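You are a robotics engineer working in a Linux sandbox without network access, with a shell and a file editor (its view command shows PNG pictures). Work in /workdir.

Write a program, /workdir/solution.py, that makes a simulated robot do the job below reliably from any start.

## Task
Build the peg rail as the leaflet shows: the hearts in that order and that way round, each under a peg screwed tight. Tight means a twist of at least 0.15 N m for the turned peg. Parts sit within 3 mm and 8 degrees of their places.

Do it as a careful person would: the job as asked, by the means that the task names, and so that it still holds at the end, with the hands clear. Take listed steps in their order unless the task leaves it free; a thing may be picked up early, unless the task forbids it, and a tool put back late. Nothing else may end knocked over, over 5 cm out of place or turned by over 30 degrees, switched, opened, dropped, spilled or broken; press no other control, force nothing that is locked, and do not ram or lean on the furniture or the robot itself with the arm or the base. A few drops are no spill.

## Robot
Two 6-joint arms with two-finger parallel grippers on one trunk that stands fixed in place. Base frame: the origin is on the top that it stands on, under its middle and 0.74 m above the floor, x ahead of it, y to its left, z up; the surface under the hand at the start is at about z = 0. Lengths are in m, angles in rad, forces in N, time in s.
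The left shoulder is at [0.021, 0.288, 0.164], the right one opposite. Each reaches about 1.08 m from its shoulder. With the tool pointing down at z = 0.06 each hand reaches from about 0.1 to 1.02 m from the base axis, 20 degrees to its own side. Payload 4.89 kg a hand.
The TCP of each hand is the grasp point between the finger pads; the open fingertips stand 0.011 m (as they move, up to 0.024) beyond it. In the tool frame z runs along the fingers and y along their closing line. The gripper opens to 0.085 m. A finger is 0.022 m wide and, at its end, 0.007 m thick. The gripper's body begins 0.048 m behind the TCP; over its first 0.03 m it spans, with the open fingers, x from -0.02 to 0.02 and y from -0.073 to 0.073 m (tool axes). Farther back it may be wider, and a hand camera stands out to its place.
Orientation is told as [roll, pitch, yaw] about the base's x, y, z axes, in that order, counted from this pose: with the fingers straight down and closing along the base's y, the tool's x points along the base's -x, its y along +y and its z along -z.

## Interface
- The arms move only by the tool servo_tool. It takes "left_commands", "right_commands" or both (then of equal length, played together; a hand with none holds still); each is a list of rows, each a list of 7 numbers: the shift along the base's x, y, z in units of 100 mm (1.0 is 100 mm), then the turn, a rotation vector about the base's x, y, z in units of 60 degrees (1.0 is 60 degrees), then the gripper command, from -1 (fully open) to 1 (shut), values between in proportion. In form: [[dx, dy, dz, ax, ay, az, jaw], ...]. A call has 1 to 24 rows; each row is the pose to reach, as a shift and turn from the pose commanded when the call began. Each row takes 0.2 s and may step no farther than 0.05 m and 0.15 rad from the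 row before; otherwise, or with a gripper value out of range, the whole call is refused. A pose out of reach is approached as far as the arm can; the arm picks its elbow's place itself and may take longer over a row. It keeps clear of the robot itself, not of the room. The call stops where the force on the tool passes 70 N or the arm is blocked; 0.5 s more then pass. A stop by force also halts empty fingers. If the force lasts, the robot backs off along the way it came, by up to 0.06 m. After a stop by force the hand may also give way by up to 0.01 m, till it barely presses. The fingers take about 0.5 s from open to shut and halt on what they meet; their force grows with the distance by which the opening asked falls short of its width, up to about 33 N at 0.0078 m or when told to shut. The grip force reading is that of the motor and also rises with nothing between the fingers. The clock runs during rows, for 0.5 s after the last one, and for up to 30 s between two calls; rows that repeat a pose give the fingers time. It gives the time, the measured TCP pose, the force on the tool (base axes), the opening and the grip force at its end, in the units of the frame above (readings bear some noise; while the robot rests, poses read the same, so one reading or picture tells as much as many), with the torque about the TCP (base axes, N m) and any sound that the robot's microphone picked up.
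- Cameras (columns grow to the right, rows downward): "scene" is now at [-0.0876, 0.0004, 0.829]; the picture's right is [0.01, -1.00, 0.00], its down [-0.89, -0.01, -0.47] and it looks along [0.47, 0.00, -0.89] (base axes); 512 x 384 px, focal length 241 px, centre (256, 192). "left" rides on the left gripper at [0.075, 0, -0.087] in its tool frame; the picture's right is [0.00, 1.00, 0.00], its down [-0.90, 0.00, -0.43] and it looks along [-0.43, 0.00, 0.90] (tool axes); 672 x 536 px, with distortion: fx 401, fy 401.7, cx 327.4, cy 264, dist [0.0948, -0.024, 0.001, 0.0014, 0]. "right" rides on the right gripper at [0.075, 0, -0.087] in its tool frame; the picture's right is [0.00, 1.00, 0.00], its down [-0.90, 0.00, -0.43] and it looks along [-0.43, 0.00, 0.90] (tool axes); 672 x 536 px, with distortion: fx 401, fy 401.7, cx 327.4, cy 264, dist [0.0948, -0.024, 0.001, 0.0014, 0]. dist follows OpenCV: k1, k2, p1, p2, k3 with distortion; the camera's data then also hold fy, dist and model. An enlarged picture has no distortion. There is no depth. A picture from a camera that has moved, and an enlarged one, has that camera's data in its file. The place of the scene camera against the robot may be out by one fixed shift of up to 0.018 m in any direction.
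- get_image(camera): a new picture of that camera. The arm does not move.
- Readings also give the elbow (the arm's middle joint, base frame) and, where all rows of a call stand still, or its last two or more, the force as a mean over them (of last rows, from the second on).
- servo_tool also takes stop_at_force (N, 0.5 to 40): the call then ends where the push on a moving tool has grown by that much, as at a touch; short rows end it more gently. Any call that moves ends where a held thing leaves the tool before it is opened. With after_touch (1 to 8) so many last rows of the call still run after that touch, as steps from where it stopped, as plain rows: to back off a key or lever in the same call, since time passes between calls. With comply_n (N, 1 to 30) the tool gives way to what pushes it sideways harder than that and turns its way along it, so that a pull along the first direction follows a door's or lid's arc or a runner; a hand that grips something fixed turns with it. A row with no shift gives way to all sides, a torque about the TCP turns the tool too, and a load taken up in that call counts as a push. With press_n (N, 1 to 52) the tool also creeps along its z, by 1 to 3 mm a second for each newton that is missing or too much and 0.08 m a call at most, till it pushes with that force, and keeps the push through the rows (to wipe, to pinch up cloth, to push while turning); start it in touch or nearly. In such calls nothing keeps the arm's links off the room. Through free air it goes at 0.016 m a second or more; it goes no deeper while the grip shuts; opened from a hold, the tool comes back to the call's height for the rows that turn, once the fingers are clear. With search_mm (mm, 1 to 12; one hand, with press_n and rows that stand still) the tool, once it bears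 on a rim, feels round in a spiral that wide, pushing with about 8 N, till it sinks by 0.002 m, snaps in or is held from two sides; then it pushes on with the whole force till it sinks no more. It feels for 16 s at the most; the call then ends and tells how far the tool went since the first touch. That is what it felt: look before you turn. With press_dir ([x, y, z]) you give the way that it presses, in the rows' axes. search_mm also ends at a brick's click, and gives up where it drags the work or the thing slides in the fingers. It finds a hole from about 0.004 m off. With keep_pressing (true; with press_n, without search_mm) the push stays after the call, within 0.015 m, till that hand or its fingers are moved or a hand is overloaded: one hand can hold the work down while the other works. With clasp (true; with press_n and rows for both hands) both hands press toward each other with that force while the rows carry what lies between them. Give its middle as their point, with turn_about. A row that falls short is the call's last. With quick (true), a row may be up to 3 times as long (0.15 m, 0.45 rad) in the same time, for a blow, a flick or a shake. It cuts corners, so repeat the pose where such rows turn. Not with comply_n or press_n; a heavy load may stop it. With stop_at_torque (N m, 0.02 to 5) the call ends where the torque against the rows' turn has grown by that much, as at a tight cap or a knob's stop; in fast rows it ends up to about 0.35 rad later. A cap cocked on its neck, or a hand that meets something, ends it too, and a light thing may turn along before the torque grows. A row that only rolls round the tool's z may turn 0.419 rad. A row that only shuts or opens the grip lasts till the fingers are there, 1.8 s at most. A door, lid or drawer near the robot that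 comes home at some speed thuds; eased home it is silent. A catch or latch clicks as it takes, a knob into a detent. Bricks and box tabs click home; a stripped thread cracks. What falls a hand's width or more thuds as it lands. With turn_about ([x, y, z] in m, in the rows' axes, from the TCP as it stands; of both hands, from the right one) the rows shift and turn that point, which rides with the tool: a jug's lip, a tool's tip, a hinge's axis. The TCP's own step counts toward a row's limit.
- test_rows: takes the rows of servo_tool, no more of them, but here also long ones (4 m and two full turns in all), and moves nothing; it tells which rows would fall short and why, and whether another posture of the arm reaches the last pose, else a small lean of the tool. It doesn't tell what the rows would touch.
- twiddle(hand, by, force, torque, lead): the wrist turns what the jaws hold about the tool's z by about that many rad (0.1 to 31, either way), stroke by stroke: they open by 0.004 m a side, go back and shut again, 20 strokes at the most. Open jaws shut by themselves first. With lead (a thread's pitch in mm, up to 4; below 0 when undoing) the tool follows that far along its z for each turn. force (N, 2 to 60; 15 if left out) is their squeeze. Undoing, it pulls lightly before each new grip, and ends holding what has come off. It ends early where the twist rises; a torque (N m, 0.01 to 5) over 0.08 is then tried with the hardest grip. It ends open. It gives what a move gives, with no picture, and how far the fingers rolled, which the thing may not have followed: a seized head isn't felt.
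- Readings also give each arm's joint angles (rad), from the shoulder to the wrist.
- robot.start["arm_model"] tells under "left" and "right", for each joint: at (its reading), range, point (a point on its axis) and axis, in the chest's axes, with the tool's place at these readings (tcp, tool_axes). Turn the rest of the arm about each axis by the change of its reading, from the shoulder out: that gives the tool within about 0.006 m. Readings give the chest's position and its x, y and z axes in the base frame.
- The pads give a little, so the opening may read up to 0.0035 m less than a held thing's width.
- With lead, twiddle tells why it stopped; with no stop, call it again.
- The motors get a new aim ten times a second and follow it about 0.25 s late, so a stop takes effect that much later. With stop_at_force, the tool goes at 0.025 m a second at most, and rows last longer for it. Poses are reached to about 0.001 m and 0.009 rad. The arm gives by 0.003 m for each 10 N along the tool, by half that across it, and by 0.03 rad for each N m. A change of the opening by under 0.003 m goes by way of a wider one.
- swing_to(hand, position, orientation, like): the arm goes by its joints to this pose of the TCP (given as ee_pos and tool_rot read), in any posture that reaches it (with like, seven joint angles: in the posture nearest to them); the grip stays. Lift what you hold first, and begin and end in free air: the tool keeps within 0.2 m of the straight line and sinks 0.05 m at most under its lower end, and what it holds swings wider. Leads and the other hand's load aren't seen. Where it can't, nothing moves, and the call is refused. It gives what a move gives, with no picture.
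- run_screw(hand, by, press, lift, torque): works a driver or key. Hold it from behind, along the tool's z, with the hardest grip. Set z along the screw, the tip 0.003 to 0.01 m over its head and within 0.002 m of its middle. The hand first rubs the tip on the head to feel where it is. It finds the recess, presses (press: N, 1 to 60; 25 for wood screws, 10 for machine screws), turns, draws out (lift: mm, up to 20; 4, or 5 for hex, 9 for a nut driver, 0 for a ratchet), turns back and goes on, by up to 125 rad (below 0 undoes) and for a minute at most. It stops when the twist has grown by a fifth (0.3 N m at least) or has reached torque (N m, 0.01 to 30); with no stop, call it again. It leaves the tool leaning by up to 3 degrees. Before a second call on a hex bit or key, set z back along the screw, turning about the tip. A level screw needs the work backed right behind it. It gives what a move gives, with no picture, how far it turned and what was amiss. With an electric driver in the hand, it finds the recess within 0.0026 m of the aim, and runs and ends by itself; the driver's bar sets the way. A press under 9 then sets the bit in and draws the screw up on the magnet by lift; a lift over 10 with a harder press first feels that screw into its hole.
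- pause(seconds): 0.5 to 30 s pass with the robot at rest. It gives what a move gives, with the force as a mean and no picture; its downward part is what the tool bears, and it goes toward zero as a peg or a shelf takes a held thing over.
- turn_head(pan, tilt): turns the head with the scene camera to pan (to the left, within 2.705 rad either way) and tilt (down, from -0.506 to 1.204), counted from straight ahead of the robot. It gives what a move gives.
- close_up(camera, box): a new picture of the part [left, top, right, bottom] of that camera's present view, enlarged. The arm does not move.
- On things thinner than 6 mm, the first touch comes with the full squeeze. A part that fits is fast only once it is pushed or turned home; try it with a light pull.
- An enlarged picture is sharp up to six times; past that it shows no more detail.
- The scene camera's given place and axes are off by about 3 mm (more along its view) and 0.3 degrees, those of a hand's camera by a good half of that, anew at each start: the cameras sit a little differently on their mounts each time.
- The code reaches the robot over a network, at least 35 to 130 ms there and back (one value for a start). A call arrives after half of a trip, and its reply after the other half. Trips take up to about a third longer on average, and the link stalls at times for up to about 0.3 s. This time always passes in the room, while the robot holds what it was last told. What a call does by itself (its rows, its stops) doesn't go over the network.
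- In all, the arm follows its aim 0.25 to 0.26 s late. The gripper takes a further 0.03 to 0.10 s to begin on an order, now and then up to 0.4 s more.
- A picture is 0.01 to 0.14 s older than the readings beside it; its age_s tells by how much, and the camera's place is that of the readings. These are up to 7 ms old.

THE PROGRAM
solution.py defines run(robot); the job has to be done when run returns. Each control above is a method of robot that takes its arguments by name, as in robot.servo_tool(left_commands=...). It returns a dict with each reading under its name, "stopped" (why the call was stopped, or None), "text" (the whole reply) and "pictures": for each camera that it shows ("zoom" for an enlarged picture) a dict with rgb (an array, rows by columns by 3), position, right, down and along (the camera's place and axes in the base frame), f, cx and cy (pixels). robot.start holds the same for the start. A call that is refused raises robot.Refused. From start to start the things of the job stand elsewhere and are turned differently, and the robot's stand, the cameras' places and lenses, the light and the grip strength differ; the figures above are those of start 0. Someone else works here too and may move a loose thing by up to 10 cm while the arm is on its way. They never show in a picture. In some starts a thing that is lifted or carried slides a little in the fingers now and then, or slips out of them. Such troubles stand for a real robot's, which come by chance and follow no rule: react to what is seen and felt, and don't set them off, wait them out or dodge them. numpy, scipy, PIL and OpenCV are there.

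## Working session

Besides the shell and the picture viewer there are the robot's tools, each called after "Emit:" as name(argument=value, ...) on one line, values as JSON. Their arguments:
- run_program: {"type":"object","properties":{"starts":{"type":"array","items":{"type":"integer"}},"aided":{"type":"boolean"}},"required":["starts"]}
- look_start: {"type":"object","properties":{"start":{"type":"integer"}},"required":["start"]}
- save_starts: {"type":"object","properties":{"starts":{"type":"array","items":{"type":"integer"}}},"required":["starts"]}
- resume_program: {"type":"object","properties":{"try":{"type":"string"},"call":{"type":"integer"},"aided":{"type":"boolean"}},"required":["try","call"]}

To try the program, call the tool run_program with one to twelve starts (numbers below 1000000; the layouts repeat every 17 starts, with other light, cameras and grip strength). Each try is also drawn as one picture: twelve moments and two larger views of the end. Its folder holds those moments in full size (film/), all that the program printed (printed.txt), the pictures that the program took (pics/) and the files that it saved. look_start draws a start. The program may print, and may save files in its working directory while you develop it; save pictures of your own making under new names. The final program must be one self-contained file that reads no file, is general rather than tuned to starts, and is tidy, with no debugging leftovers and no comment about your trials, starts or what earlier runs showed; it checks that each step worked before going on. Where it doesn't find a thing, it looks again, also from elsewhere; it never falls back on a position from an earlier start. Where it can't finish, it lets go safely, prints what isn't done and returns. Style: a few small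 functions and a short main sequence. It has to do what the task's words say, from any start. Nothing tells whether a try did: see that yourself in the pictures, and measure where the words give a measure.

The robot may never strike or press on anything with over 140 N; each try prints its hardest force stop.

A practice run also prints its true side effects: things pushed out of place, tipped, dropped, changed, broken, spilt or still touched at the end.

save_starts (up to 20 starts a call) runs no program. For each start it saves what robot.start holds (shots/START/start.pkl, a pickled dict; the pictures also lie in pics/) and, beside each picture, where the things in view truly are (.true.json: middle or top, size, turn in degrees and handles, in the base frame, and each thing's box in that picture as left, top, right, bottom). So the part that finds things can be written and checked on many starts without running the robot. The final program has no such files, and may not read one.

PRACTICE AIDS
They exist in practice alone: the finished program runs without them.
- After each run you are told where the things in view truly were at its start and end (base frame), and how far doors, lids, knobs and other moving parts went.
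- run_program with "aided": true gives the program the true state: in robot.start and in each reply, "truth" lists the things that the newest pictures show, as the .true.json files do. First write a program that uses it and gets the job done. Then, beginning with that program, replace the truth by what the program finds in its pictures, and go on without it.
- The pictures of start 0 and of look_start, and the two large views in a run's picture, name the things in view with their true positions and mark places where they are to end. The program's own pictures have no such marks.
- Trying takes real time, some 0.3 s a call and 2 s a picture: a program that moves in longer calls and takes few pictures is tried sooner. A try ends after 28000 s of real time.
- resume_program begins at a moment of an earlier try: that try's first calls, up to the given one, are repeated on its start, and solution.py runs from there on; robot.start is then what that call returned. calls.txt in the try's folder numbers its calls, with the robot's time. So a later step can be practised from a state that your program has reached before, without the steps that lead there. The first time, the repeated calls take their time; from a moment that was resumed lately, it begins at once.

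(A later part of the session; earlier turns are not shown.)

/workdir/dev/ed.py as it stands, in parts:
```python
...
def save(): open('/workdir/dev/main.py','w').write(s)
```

View /workdir/runs/030_start66/film.png

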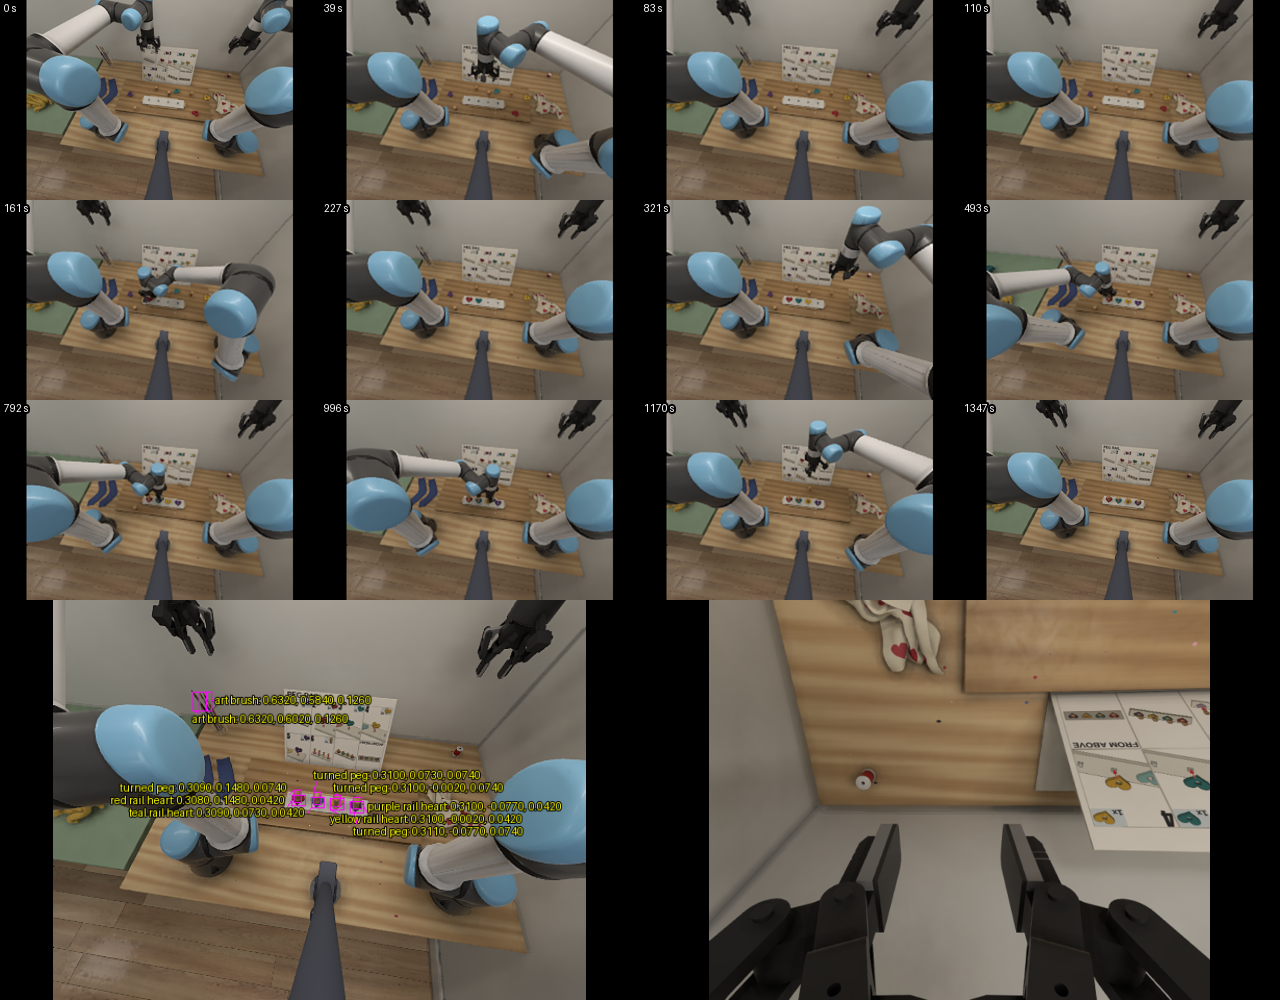

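Emit:
run_program(starts=[73,74,75,76,77,1001,20002,300003,444444,765432,987654,123457])

```text
start 73: the program ran to its end; ended at 1207 s after 368 calls; force stops 0; side effects: none; picture: runs/031_start73/film.png
truly, at the start (base frame, m): red rail heart middle [0.415, 0.075, 0.026], turned -7.0 degrees; teal rail heart middle [0.255, 0.361, 0.026], turned -60.0 degrees; yellow rail heart middle [0.259, -0.199, 0.026], turned 37.0 degrees; purple rail heart middle [0.344, 0.293, 0.026], turned 86.0 degrees; turned peg middle [0.271, 0.259, 0.048], turned -177.0 degrees; turned peg middle [0.442, 0.348, 0.048], turned -102.0 degrees; turned peg middle [0.417, -0.059, 0.048], turned -31.0 degrees; turned peg middle [0.406, -0.274, 0.048], turned -142.0 degrees; peg rail leaflet middle [0.597, 0.035, 0.133], turned -90.0 degrees; art brush middle [0.643, 0.576, 0.125], turned -155.0 degrees; art brush middle [0.633, 0.584, 0.126], turned -152.0 degrees; art brush middle [0.632, 0.602, 0.126], turned 159.0 degrees
truly, at the end (base frame, m): red rail heart middle [0.31, 0.146, 0.042], turned -90.0 degrees; teal rail heart middle [0.309, 0.072, 0.042], turned -90.0 degrees; yellow rail heart middle [0.309, -0.003, 0.042], turned -91.0 degrees; purple rail heart middle [0.309, -0.079, 0.042], turned -91.0 degrees; turned peg middle [0.31, 0.072, 0.074], turned -66.0 degrees; turned peg middle [0.309, -0.078, 0.074], turned 11.0 degrees; turned peg middle [0.311, 0.147, 0.074], turned 123.0 degrees; turned peg middle [0.31, -0.003, 0.074], turned 70.0 degrees; art brush middle [0.633, 0.584, 0.126], turned -152.0 degrees; art brush middle [0.643, 0.576, 0.125], turned -155.0 degrees; art brush middle [0.632, 0.602, 0.126], turned 159.0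 degrees
Trying again, as the left hand was stopped: stopped in row 5 (left hand): the held thing left the tool; the commanded pose is now the measured one.
The peg rail is built.

start 74: the program ran to its end; ended at 1175 s after 344 calls; force stops 0; side effects: none; picture: runs/031_start74/film.png
truly, at the start (base frame, m): red rail heart middle [0.324, -0.252, 0.026], turned -152.0 degrees; teal rail heart middle [0.424, 0.19, 0.026], turned -154.0 degrees; yellow rail heart middle [0.421, -0.301, 0.026], turned 68.0 degrees; purple rail heart middle [0.408, 0.088, 0.026], turned 124.0 degrees; turned peg middle [0.236, 0.31, 0.048], turned 146.0 degrees; turned peg middle [0.461, 0.002, 0.048], turned 69.0 degrees; turned peg middle [0.392, -0.089, 0.048], turned 177.0 degrees; turned peg middle [0.238, -0.095, 0.048], turned 23.0 degrees; peg rail leaflet middle [0.597, 0.035, 0.133], turned -90.0 degrees; thread spool middle [0.66, -0.515, 0.022], turned 90.0 degrees; rail jig board middle [0.35, 0.035, 0.016], turned -90.0 degrees; white rail middle [0.31, 0.035, 0.038], turned -90.0 degrees; tea towel middle [0.357, -0.45, 0.021], its own corners [[0.47, -0.361, 0.014], [0.467, -0.447, 0.01], [0.261, -0.543, 0.001], [0.388, -0.409, 0.046]], 21% lying open
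truly, at the end (base frame, m): red rail heart middle [0.31, 0.147, 0.042], turned -90.0 degrees; teal rail heart middle [0.31, 0.072, 0.042], turned -90.0 degrees; yellow rail heart middle [0.309, -0.003, 0.042], turned -90.0 degrees; purple rail heart middle [0.309, -0.078, 0.042], turned -90.0 degrees; turned peg middle [0.31, -0.078, 0.074], turned -14.0 degrees; turned peg middle [0.31, -0.003, 0.074], turned -111.0 degrees; turned peg middle [0.31, 0.072, 0.074], turned -59.0 degrees; turned peg middle [0.311, 0.147, 0.074], turned 176.0 degrees
The peg rail is built.

start 75: the program ran to its end; ended at 1147 s after 411 calls; force stops 0; side effects: none; picture: runs/031_start75/film.png
truly, at the start (base frame, m): red rail heart middle [0.253, -0.172, 0.026], turned 73.0 degrees; teal rail heart middle [0.401, 0.038, 0.026], turned 124.0 degrees; yellow rail heart middle [0.403, 0.196, 0.026], turned 90.0 degrees; purple rail heart middle [0.333, 0.41, 0.026], turned -138.0 degrees; turned peg middle [0.389, 0.3, 0.048], turned 174.0 degrees; turned peg middle [0.375, -0.21, 0.048], turned 42.0 degrees; turned peg middle [0.338, -0.071, 0.048], turned 94.0 degrees; peg rail leaflet middle [0.597, 0.135, 0.133], turned -90.0 degrees; tea towel middle [0.357, -0.35, 0.021], its own corners [[0.47, -0.261, 0.014], [0.467, -0.347, 0.01], [0.261, -0.443, 0.001], [0.388, -0.309, 0.046]], 21% lying open; rail jig board middle [0.35, 0.135, 0.016], turned -90.0 degrees; white rail middle [0.31, 0.135, 0.038], turned -90.0 degrees; thread spool middle [0.66, -0.415, 0.022], turned 90.0 degrees
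truly, at the end (base frame, m): red rail heart middle [0.309, 0.247, 0.042], turned -90.0 degrees; teal rail heart middle [0.309, 0.172, 0.042], turned -90.0 degrees; yellow rail heart middle [0.309, 0.098, 0.042], turned -90.0 degrees; purple rail heart middle [0.309, 0.022, 0.042], turned -90.0 degrees; turned peg middle [0.309, 0.097, 0.074], turned -107.0 degrees; turned peg middle [0.31, 0.022, 0.074], turned -94.0 degrees; turned peg middle [0.309, 0.172, 0.074], turned 161.0 degrees; turned peg middle [0.309, 0.247, 0.074], turned -119.0 degrees
Trying again, as the peg part has to be moved first.
The peg rail is built.

start 76: the program ran to its end; ended at 1204 s after 361 calls; force stops 0; side effects: none; picture: runs/031_start76/film.png
truly, at the start (base frame, m): red rail heart middle [0.393, -0.229, 0.026], turned 25.0 degrees; teal rail heart middle [0.416, 0.109, 0.026], turned -162.0 degrees; yellow rail heart middle [0.225, -0.144, 0.026], turned 175.0 degrees; purple rail heart middle [0.446, 0.375, 0.026], turned 176.0 degrees; turned peg middle [0.365, 0.248, 0.048], turned 120.0 degrees; turned peg middle [0.43, 0.211, 0.048], turned -79.0 degrees; turned peg middle [0.392, -0.056, 0.048], turned -60.0 degrees; turned peg middle [0.217, -0.063, 0.048], turned 80.0 degrees; peg rail leaflet middle [0.597, 0.035, 0.133], turned -90.0 degrees; rail jig board middle [0.35, 0.035, 0.016], turned -90.0 degrees; white rail middle [0.31, 0.035, 0.038], turned -90.0 degrees; tea towel middle [0.357, -0.45, 0.021], its own corners [[0.47, -0.361, 0.014], [0.467, -0.447, 0.01], [0.261, -0.543, 0.001], [0.388, -0.409, 0.046]], 21% lying open; thread spool middle [0.66, -0.515, 0.022], turned 90.0 degrees
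truly, at the end (base frame, m): red rail heart middle [0.31, 0.147, 0.042], turned -90.0 degrees; teal rail heart middle [0.31, 0.072, 0.042], turned -90.0 degrees; yellow rail heart middle [0.309, -0.003, 0.042], turned -90.0 degrees; purple rail heart middle [0.31, -0.078, 0.042], turned -90.0 degrees; turned peg middle [0.31, -0.078, 0.074], turned -36.0 degrees; turned peg middle [0.31, -0.003, 0.074], turned 5.0 degrees; turned peg middle [0.311, 0.147, 0.074], turned -28.0 degrees; turned peg middle [0.31, 0.072, 0.074], turned -126.0 degrees; art brush middle [0.632, 0.602, 0.126], turned 159.0 degrees
Trying again, as the fingers did not close on the teal part.
The peg rail is built.

start 77: the program ran to its end; ended at 1291 s after 441 calls; force stops 0; side effects: none; picture: runs/031_start77/film.png
truly, at the start (base frame, m): red rail heart middle [0.414, -0.16, 0.026], turned 144.0 degrees; teal rail heart middle [0.441, 0.068, 0.026], turned 176.0 degrees; yellow rail heart middle [0.318, -0.129, 0.026], turned -63.0 degrees; purple rail heart middle [0.295, 0.343, 0.026], turned 32.0 degrees; turned peg middle [0.377, 0.24, 0.048], turned 68.0 degrees; turned peg middle [0.442, 0.153, 0.048], turned -177.0 degrees; turned peg middle [0.253, -0.065, 0.048], turned -116.0 degrees; turned peg middle [0.297, -0.192, 0.048], turned 68.0 degrees; peg rail leaflet middle [0.597, 0.135, 0.133], turned -90.0 degrees; tea towel middle [0.357, -0.35, 0.021], its own corners [[0.47, -0.261, 0.014], [0.467, -0.347, 0.01], [0.261, -0.443, 0.001], [0.388, -0.309, 0.046]], 21% lying open; thread spool middle [0.66, -0.415, 0.022], turned 90.0 degrees; rail jig board middle [0.35, 0.135, 0.016], turned -90.0 degrees; white rail middle [0.31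, 0.135, 0.038], turned -90.0 degrees
truly, at the end (base frame, m): red rail heart middle [0.31, 0.248, 0.042], turned -91.0 degrees; teal rail heart middle [0.309, 0.173, 0.042], turned -90.0 degrees; yellow rail heart middle [0.31, 0.097, 0.042], turned -90.0 degrees; purple rail heart middle [0.309, 0.023, 0.042], turned -90.0 degrees; turned peg middle [0.31, 0.172, 0.074], turned 147.0 degrees; turned peg middle [0.31, 0.247, 0.074], turned -67.0 degrees; turned peg middle [0.31, 0.098, 0.074], turned 0.0 degrees; turned peg middle [0.309, 0.023, 0.074], turned 87.0 degrees
Trying again, as the left hand was stopped: stopped in row 11 (left hand): the held thing left the tool; the commanded pose is now the measured one.
Trying again, as the left hand was stopped: stopped in row 15 (left hand): the held thing left the tool; the commanded pose is now the measured one.
Trying again, as no grasp on the peg part is clear and in reach.
Trying again, as the peg part has to be moved first.
Trying again, as the peg part has to be moved first.
The peg rail is built.

start 1001: the program ran to its end; ended at 1160 s after 357 calls; force stops 0; side effects: none; picture: runs/031_start1001/film.png
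truly, at the start (base frame, m): red rail heart middle [0.256, -0.216, 0.026], turned 61.0 degrees; teal rail heart middle [0.433, -0.061, 0.026], turned 114.0 degrees; yellow rail heart middle [0.403, -0.303, 0.026], turned 110.0 degrees; purple rail heart middle [0.346, 0.314, 0.026], turned -146.0 degrees; turned peg middle [0.223, 0.234, 0.048], turned 39.0 degrees; turned peg middle [0.421, 0.105, 0.048], turned 135.0 degrees; turned peg middle [0.387, 0.0, 0.048], turned 167.0 degrees; turned peg middle [0.408, -0.177, 0.048], turned 30.0 degrees; peg rail leaflet middle [0.597, 0.035, 0.133], turned -90.0 degrees; tea towel middle [0.357, -0.45, 0.021], its own corners [[0.47, -0.361, 0.014], [0.467, -0.447, 0.01], [0.261, -0.543, 0.001], [0.388, -0.409, 0.046]], 21% lying open; rail jig board middle [0.35, 0.035, 0.016], turned -90.0 degrees; thread spool middle [0.66, -0.515, 0.022], turned 90.0 degrees; white rail middle [0.31, 0.035, 0.038], turned -90.0 degrees
truly, at the end (base frame, m): red rail heart middle [0.309, 0.147, 0.042], turned -90.0 degrees; teal rail heart middle [0.309, 0.072, 0.042], turned -89.0 degrees; yellow rail heart middle [0.309, -0.002, 0.042], turned -90.0 degrees; purple rail heart middle [0.31, -0.078, 0.042], turned -90.0 degrees; turned peg middle [0.31, -0.078, 0.074], turned -149.0 degrees; turned peg middle [0.309, 0.147, 0.074], turned -146.0 degrees; turned peg middle [0.31, -0.003, 0.074], turned -83.0 degrees; turned peg middle [0.31, 0.072, 0.074], turned 138.0 degrees; art brush middle [0.632, 0.602, 0.126], turned 159.0 degrees
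Trying again, as the fingers did not close on the red part.
The peg rail is built.

start 20002: the program ran to its end; ended at 1093 s after 331 calls; force stops 0; side effects: none; picture: runs/031_start20002/film.png
truly, at the start (base frame, m): red rail heart middle [0.419, -0.161, 0.026], turned -49.0 degrees; teal rail heart middle [0.45, 0.037, 0.026], turned -6.0 degrees; purple rail heart middle [0.342, 0.158, 0.026], turned 58.0 degrees; turned peg middle [0.354, 0.241, 0.048], turned -49.0 degrees; turned peg middle [0.236, 0.141, 0.048], turned 140.0 degrees; turned peg middle [0.443, -0.088, 0.048], turned 163.0 degrees; turned peg middle [0.362, -0.382, 0.048], turned -134.0 degrees; peg rail leaflet middle [0.597, -0.065, 0.133], turned -90.0 degrees; tea towel middle [0.357, -0.55, 0.021], its own corners [[0.471, -0.461, 0.014], [0.468, -0.547, 0.01], [0.261, -0.643, 0.001], [0.388, -0.509, 0.046]], 21% lying open; thread spool middle [0.66, -0.615, 0.022], turned 90.0 degrees; rail jig board middle [0.35, -0.065, 0.016], turned -90.0 degrees; white rail middle [0.31, -0.065, 0.038], turned -90.0 degrees
truly, at the end (base frame, m): red rail heart middle [0.309, 0.048, 0.042], turned -90.0 degrees; teal rail heart middle [0.308, -0.027, 0.042], turned -90.0 degrees; yellow rail heart middle [0.309, -0.102, 0.042], turned -90.0 degrees; purple rail heart middle [0.309, -0.177, 0.042], turned -90.0 degrees; turned peg middle [0.309, -0.102, 0.074], turned 26.0 degrees; turned peg middle [0.309, -0.027, 0.074], turned -21.0 degrees; turned peg middle [0.309, 0.048, 0.074], turned -80.0 degrees; turned peg middle [0.309, -0.177, 0.074], turned -78.0 degrees; art brush middle [0.632, 0.484, 0.126], turned -152.0 degrees; art brush middle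 [0.643, 0.477, 0.125], turned -155.0 degrees; art brush middle [0.632, 0.502, 0.126], turned 159.0 degrees
The peg rail is built.

start 300003: the program ran to its end; ended at 1100 s after 328 calls; force stops 0; side effects: none; picture: runs/031_start300003/film.png
truly, at the start (base frame, m): red rail heart middle [0.291, -0.296, 0.026], turned -84.0 degrees; teal rail heart middle [0.396, -0.028, 0.026], turned -11.0 degrees; yellow rail heart middle [0.396, -0.126, 0.026], turned 12.0 degrees; purple rail heart middle [0.394, 0.079, 0.026], turned 124.0 degrees; turned peg middle [0.237, 0.232, 0.048], turned -53.0 degrees; turned peg middle [0.451, 0.264, 0.048], turned 12.0 degrees; turned peg middle [0.479, -0.283, 0.048], turned -152.0 degrees; turned peg middle [0.221, -0.26, 0.048], turned -153.0 degrees; peg rail leaflet middle [0.597, 0.035, 0.133], turned -90.0 degrees; tea towel middle [0.357, -0.45, 0.021], its own corners [[0.471, -0.361, 0.014], [0.468, -0.447, 0.01], [0.261, -0.543, 0.001], [0.388, -0.409, 0.046]], 21% lying open; thread spool middle [0.66, -0.515, 0.022], turned 90.0 degrees; rail jig board middle [0.35, 0.035, 0.016], turned -90.0 degrees; white rail middle [0.31, 0.035, 0.038], turned -90.0 degrees
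truly, at the end (base frame, m): red rail heart middle [0.309, 0.147, 0.042], turned -90.0 degrees; teal rail heart middle [0.309, 0.072, 0.042], turned -90.0 degrees; yellow rail heart middle [0.309, -0.003, 0.042], turned -90.0 degrees; purple rail heart middle [0.309, -0.078, 0.042], turned -90.0 degrees; turned peg middle [0.309, 0.147, 0.074], turned 119.0 degrees; turned peg middle [0.31, -0.003, 0.074], turned -174.0 degrees; turned peg middle [0.31, -0.078, 0.074], turned -33.0 degrees; turned peg middle [0.309, 0.072, 0.074], turned -33.0 degrees; art brush middle [0.632, 0.584, 0.126], turned -152.0 degrees; art brush middle [0.643, 0.577, 0.125], turned -155.0 degrees; art brush middle [0.632, 0.602, 0.126], turned 159.0 degrees
The peg rail is built.

start 444444: the program ran to its end; ended at 1191 s after 366 calls; force stops 0; side effects: none; picture: runs/031_start444444/film.png
truly, at the start (base frame, m): red rail heart middle [0.391, -0.301, 0.026], turned 35.0 degrees; teal rail heart middle [0.439, 0.062, 0.026], turned -62.0 degrees; yellow rail heart middle [0.444, -0.071, 0.026], turned -116.0 degrees; purple rail heart middle [0.228, 0.315, 0.026], turned -126.0 degrees; turned peg middle [0.368, 0.356, 0.048], turned 154.0 degrees; turned peg middle [0.417, 0.168, 0.048], turned -31.0 degrees; turned peg middle [0.252, -0.21, 0.048], turned 74.0 degrees; turned peg middle [0.458, -0.268, 0.048], turned -169.0 degrees; peg rail leaflet middle [0.597, 0.035, 0.133], turned -90.0 degrees; thread spool middle [0.66, -0.515, 0.022], turned 90.0 degrees; rail jig board middle [0.35, 0.035, 0.016], turned -90.0 degrees; tea towel middle [0.357, -0.45, 0.021], its own corners [[0.471, -0.361, 0.014], [0.468, -0.447, 0.01], [0.261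, -0.543, 0.001], [0.388, -0.409, 0.046]], 21% lying open; white rail middle [0.31, 0.035, 0.038], turned -90.0 degrees
truly, at the end (base frame, m): red rail heart middle [0.309, 0.148, 0.042], turned -90.0 degrees; teal rail heart middle [0.309, 0.073, 0.042], turned -90.0 degrees; yellow rail heart middle [0.309, -0.002, 0.042], turned -90.0 degrees; purple rail heart middle [0.309, -0.077, 0.042], turned -90.0 degrees; turned peg middle [0.31, -0.078, 0.074], turned -125.0 degrees; turned peg middle [0.309, 0.147, 0.074], turned 80.0 degrees; turned peg middle [0.31, 0.072, 0.074], turned -157.0 degrees; turned peg middle [0.31, -0.003, 0.074], turned 70.0 degrees; art brush middle [0.632, 0.584, 0.126], turned -152.0 degrees; art brush middle [0.643, 0.577, 0.125], turned -155.0 degrees; art brush middle [0.632, 0.602, 0.126], turned 159.0 degrees
Trying again, as the fingers did not close on the teal part.
The peg rail is built.

start 765432: the program ran to its end; ended at 1260 s after 460 calls; force stops 0; side effects: none; picture: runs/031_start765432/film.png
truly, at the start (base frame, m): red rail heart middle [0.253, -0.172, 0.026], turned 73.0 degrees; teal rail heart middle [0.401, 0.038, 0.026], turned 124.0 degrees; yellow rail heart middle [0.403, 0.196, 0.026], turned 90.0 degrees; purple rail heart middle [0.333, 0.41, 0.026], turned -138.0 degrees; turned peg middle [0.389, 0.3, 0.048], turned 174.0 degrees; turned peg middle [0.375, -0.21, 0.048], turned 42.0 degrees; turned peg middle [0.338, -0.071, 0.048], turned 94.0 degrees; art brush middle [0.643, 0.676, 0.125], turned -155.0 degrees; peg rail leaflet middle [0.597, 0.135, 0.133], turned -90.0 degrees; tea towel middle [0.357, -0.35, 0.021], its own corners [[0.47, -0.261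, 0.014], [0.467, -0.347, 0.01], [0.261, -0.443, 0.001], [0.388, -0.309, 0.046]], 21% lying open; thread spool middle [0.66, -0.415, 0.022], turned 90.0 degrees; tall glass middle [0.652, 0.694, 0.075], turned 110.0 degrees; rail jig board middle [0.35, 0.135, 0.016], turned -90.0 degrees; white rail middle [0.31, 0.135, 0.038], turned -90.0 degrees; blue sock middle [0.349, 0.595, 0.004], its own corners (two of the hem, then the upper outer ends) [[0.208, 0.632, 0.005], [0.341, 0.529, 0.005], [0.501, 0.602, 0.006], [0.474, 0.652, 0.007]], the middle of its top edge [0.321, 0.6, 0.001], 100% lying open
truly, at the end (base frame, m): red rail heart middle [0.309, 0.248, 0.042], turned 90.0 degrees; teal rail heart middle [0.309, 0.173, 0.042], turned -90.0 degrees; yellow rail heart middle [0.309, 0.098, 0.042], turned -90.0 degrees; purple rail heart middle [0.309, 0.023, 0.042], turned -90.0 degrees; turned peg middle [0.31, 0.098, 0.074], turned -108.0 degrees; turned peg middle [0.31, 0.023, 0.074], turned -80.0 degrees; turned peg middle [0.309, 0.173, 0.074], turned -169.0 degrees; turned peg middle [0.309, 0.248, 0.074], turned 156.0 degrees
Trying again, as the left hand was stopped: stopped in row 10 (left hand): the held thing left the tool; the commanded pose is now the measured one.
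Trying again, as the fingers did not close on the purple part.
Trying again, as the peg part has to be moved first.
The peg rail is built.

start 987654: the program ran to its end; ended at 1106 s after 335 calls; force stops 0; side effects: none; picture: runs/031_start987654/film.png
truly, at the start (base frame, m): red rail heart middle [0.415, 0.075, 0.026], turned -7.0 degrees; teal rail heart middle [0.255, 0.361, 0.026], turned -60.0 degrees; yellow rail heart middle [0.259, -0.199, 0.026], turned 37.0 degrees; purple rail heart middle [0.344, 0.293, 0.026], turned 86.0 degrees; turned peg middle [0.271, 0.259, 0.048], turned -177.0 degrees; turned peg middle [0.442, 0.348, 0.048], turned -102.0 degrees; turned peg middle [0.417, -0.059, 0.048], turned -31.0 degrees; turned peg middle [0.406, -0.274, 0.048], turned -142.0 degrees; art brush middle [0.643, 0.576, 0.125], turned -155.0 degrees; art brush middle [0.633, 0.584, 0.126], turned -152.0 degrees; art brush middle [0.632, 0.602, 0.126], turned 159.0 degrees; peg rail leaflet middle [0.597, 0.035, 0.133], turned -90.0 degrees; tall glass middle [0.652, 0.594, 0.075], turned 110.0 degrees; blue sock middle [0.349, 0.495, 0.004], its own corners (two of the hem, then the upper outer ends) [[0.208, 0.532, 0.005], [0.341, 0.429, 0.005], [0.501, 0.502, 0.006], [0.474, 0.552, 0.007]], the middle of its top edge [0.321, 0.5, 0.001], 100% lying open; rail jig board middle [0.35, 0.035, 0.016], turned -90.0 degrees; white rail middle [0.31, 0.035, 0.038], turned -90.0 degrees
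truly, at the end (base frame, m): red rail heart middle [0.309, 0.147, 0.042], turned -90.0 degrees; teal rail heart middle [0.309, 0.072, 0.042], turned -90.0 degrees; yellow rail heart middle [0.309, -0.003, 0.042], turned -90.0 degrees; purple rail heart middle [0.309, -0.078, 0.042], turned -90.0 degrees; turned peg middle [0.31, 0.072, 0.074], turned -65.0 degrees; turned peg middle [0.31, -0.078, 0.074], turned 3.0 degrees; turned peg middle [0.31, 0.147, 0.074], turned 27.0 degrees; turned peg middle [0.31, -0.003, 0.074], turned -19.0 degrees; art brush middle [0.633, 0.584, 0.126], turned -152.0 degrees; art brush middle [0.643, 0.576, 0.125], turned -155.0 degrees; art brush middle [0.632, 0.602, 0.126], turned 159.0 degrees
The peg rail is built.

start 123457: the program ran to its end; ended at 1183 s after 455 calls; force stops 0; side effects: none; picture: runs/031_start123457/film.png
truly, at the start (base frame, m): red rail heart middle [0.438, -0.075, 0.026], turned -151.0 degrees; teal rail heart middle [0.403, 0.055, 0.026], turned 137.0 degrees; yellow rail heart middle [0.229, -0.306, 0.026], turned 78.0 degrees; purple rail heart middle [0.251, 0.212, 0.026], turned 172.0 degrees; turned peg middle [0.451, 0.276, 0.048], turned -98.0 degrees; turned peg middle [0.381, 0.224, 0.048], turned 114.0 degrees; turned peg middle [0.298, -0.31, 0.048], turned 17.0 degrees; peg rail leaflet middle [0.597, -0.065, 0.133], turned -90.0 degrees; tea towel middle [0.357, -0.55, 0.021], its own corners [[0.471, -0.461, 0.014], [0.468, -0.547, 0.01], [0.261, -0.643, 0.001], [0.388, -0.509, 0.046]], 21% lying open; thread spool middle [0.66, -0.615, 0.022], turned 90.0 degrees; rail jig board middle [0.35, -0.065, 0.016], turned -90.0 degrees; white rail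 middle [0.31, -0.065, 0.038], turned -90.0 degrees
truly, at the end (base frame, m): red rail heart middle [0.31, 0.048, 0.042], turned -90.0 degrees; teal rail heart middle [0.309, -0.028, 0.042], turned -90.0 degrees; yellow rail heart middle [0.309, -0.103, 0.042], turned -90.0 degrees; purple rail heart middle [0.309, -0.177, 0.042], turned -90.0 degrees; turned peg middle [0.31, -0.028, 0.074], turned -18.0 degrees; turned peg middle [0.31, 0.047, 0.074], turned -134.0 degrees; turned peg middle [0.31, -0.103, 0.074], turned 140.0 degrees; turned peg middle [0.309, -0.178, 0.074], turned 103.0 degrees; art brush middle [0.632, 0.502, 0.126], turned 159.0 degrees
Trying again, as the fingers did not close on the teal part.
Trying again, as the peg part has to be moved first.
The peg rail is built.
```

```bash
cd /workdir; ls runs/031_start765432/pics/*.png | sed 's/.*\///' | tr '\n' ' '; python - <<'EOF'
import glob, numpy as np, cv2
from PIL import Image
ps=sorted(glob.glob('/workdir/runs/031_start765432/pics/*.png'),key=lambda p:int(p.split('/')[-1].split('_')[0]))
ps=[p for p in ps if '/000_' not in p]
print(len(ps))
sel=ps[11:21]+ps[-6:-4]
ims=[]
for p in sel:
    im=np.array(Image.open(p).convert('RGB')); im=cv2.resize(im,(420,335),interpolation=cv2.INTER_AREA)
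    cv2.putText(im,p.split('/')[-1],(5,18),0,0.55,(255,255,0),2); ims.append(im)
Image.fromarray(np.vstack([np.hstack(ims[i:i+4]) for i in (0,4,8)])).save('/workdir/m.png')
EOF
```

```text
000_left.png 000_right.png 000_scene.png 003_scene.png 009_left.png 011_left.png 014_left.png 016_left.png 023_right.png 026_right.png 028_right.png 031_right.png 036_left.png 037_zoom.png 042_left.png 047_right.png 056_left.png 073_left.png 078_right.png 088_left.png 097_left.png 100_left.png 113_left.png 120_left.png 124_right.png 131_right.png 140_right.png 143_right.png 148_right.png 155_left.png 159_right.png 166_left.png 175_left.png 177_left.png 186_left.png 193_left.png 197_right.png 204_left.png 214_left.png 218_right.png 230_left.png 237_left.png 239_left.png 245_left.png 251_left.png 255_right.png 262_right.png 271_right.png 273_right.png 293_right.png 299_left.png 303_right.png 309_right.png 319_right.png 321_right.png 341_right.png 346_left.png 350_right.png 356_left.png 365_left.png 367_left.png 387_left.png 392_left.png 396_right.png 448_left.png 454_left.png 466_left.png 470_right.png 476_left.png 485_left.png 487_left.png 508_left.png 69
```

View /workdir/m.png

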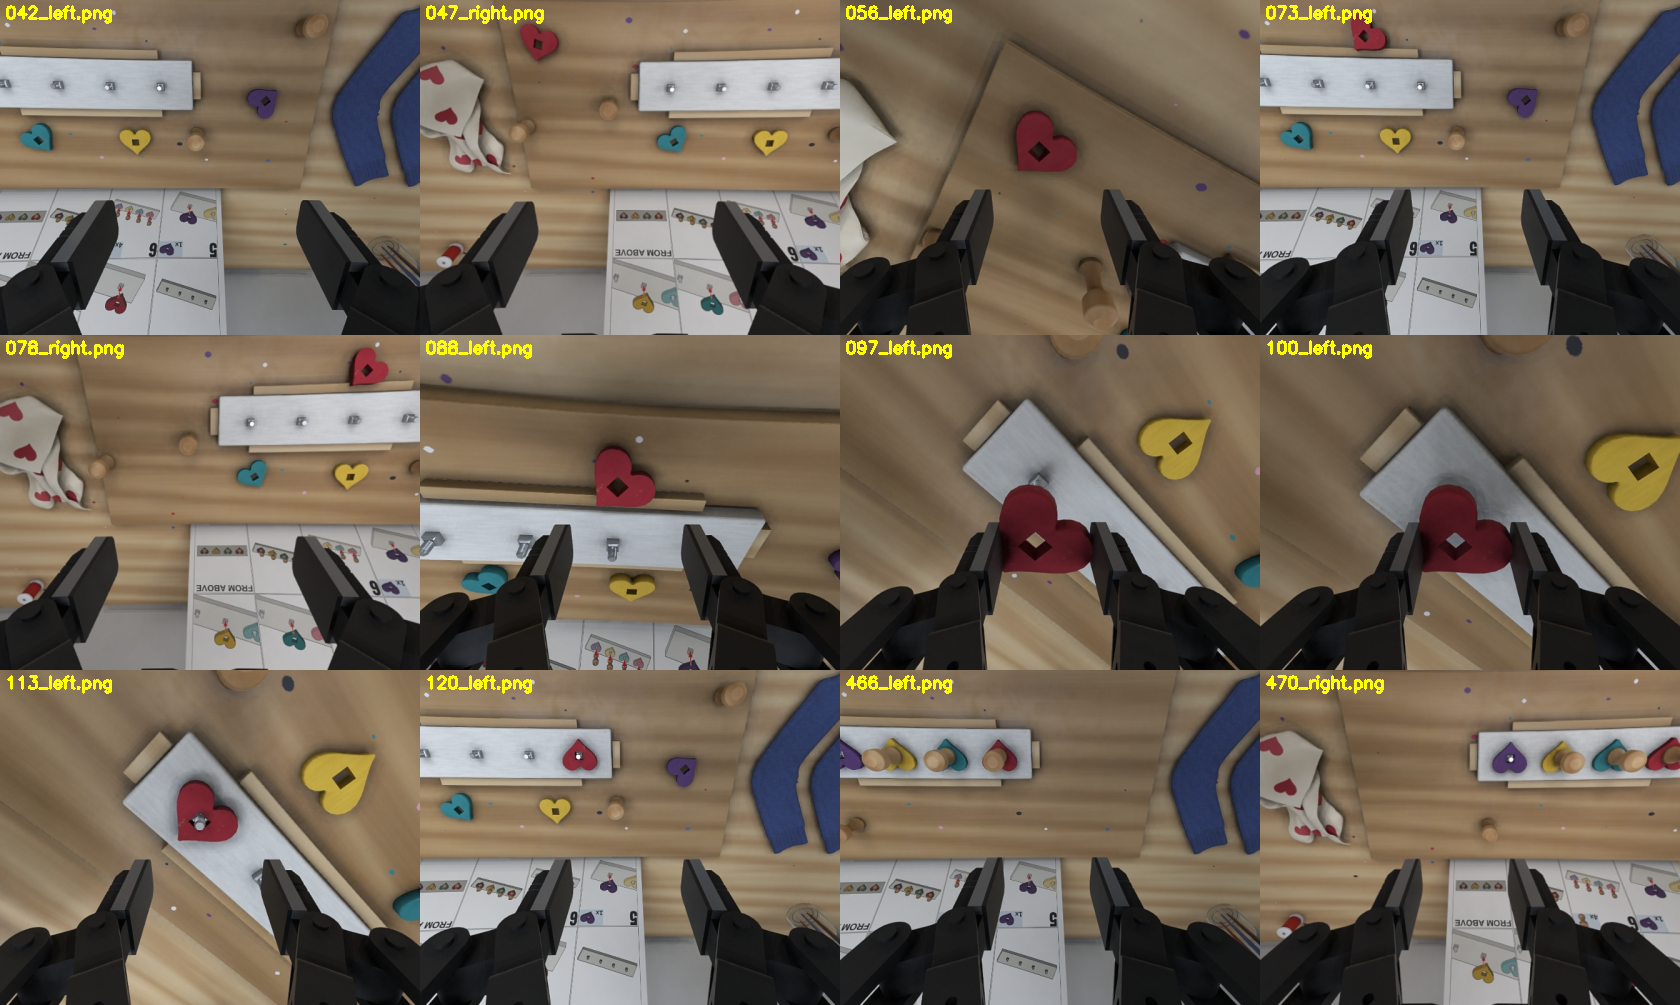

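```bash
cd /workdir; python - <<'EOF'
import numpy as np, cv2
from PIL import Image
d='/workdir/runs/031_start765432/pics/'
def c(n,x,y,r):
    im=np.array(Image.open(d+n).convert('RGB'))[y-r:y+r,x-r:x+r].astype(np.float32)
    im=cv2.resize(im,(400,400),interpolation=cv2.INTER_CUBIC)
    im=np.clip(im*230/np.percentile(im,99),0,255).astype(np.uint8); cv2.putText(im,n,(5,18),0,0.55,(255,255,0),2); return im
ims=[c('056_left.png',328,228,70),c('113_left.png',330,226,70),c('097_left.png',328,312,95),c('037_zoom.png',330,268,260)]
Image.fromarray(np.hstack(ims)).save('/workdir/m.png')
EOF
```

```text
(no output)
```

View /workdir/m.png

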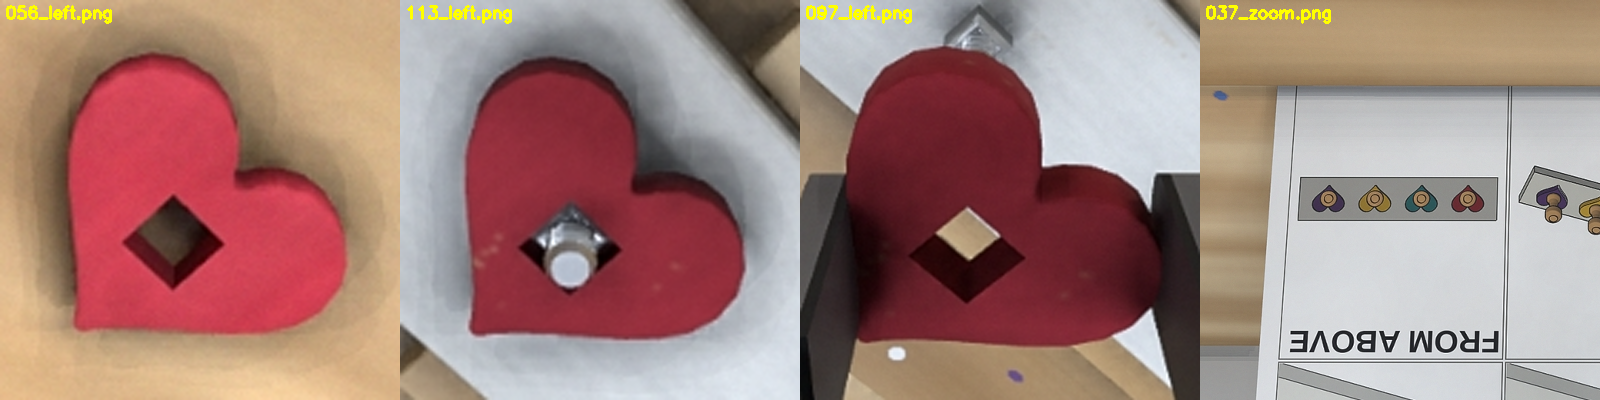

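```bash
cd /workdir; md5sum solution.py dev/main.py runs/030_start61/solution.py runs/031_start123457/solution.py; grep -n -E "open\(|pickle|truth|imwrite|\.load\(\"" solution.py; cat runs/03[01]_*/printed.txt | sed 's/row [0-9]*//; s/\(left\|right\) hand/hand/g; s/\(red\|teal\|yellow\|purple\) part/heart/' | cut -c1-110 | sort | uniq -c; grep -l "left the tool" runs/03[01]_*/printed.txt | wc -l
```

```text
cbaa6617ad2a06d95b6257feca725121  solution.py
cbaa6617ad2a06d95b6257feca725121  dev/main.py
cbaa6617ad2a06d95b6257feca725121  runs/030_start61/solution.py
cbaa6617ad2a06d95b6257feca725121  runs/031_start123457/solution.py
     24 The peg rail is built.
      1 Trying again, as no grasp on the peg part is clear and in reach.
      7 Trying again, as the fingers did not close on the heart.
      1 Trying again, as the hand was stopped: stopped in  (hand): the force on the tool changed by as much as was ask
      7 Trying again, as the hand was stopped: stopped in  (hand): the held thing left the tool; the commanded pose is
      7 Trying again, as the peg part has to be moved first.
      1 Trying again, as the peg part is no longer where it was.
5
```

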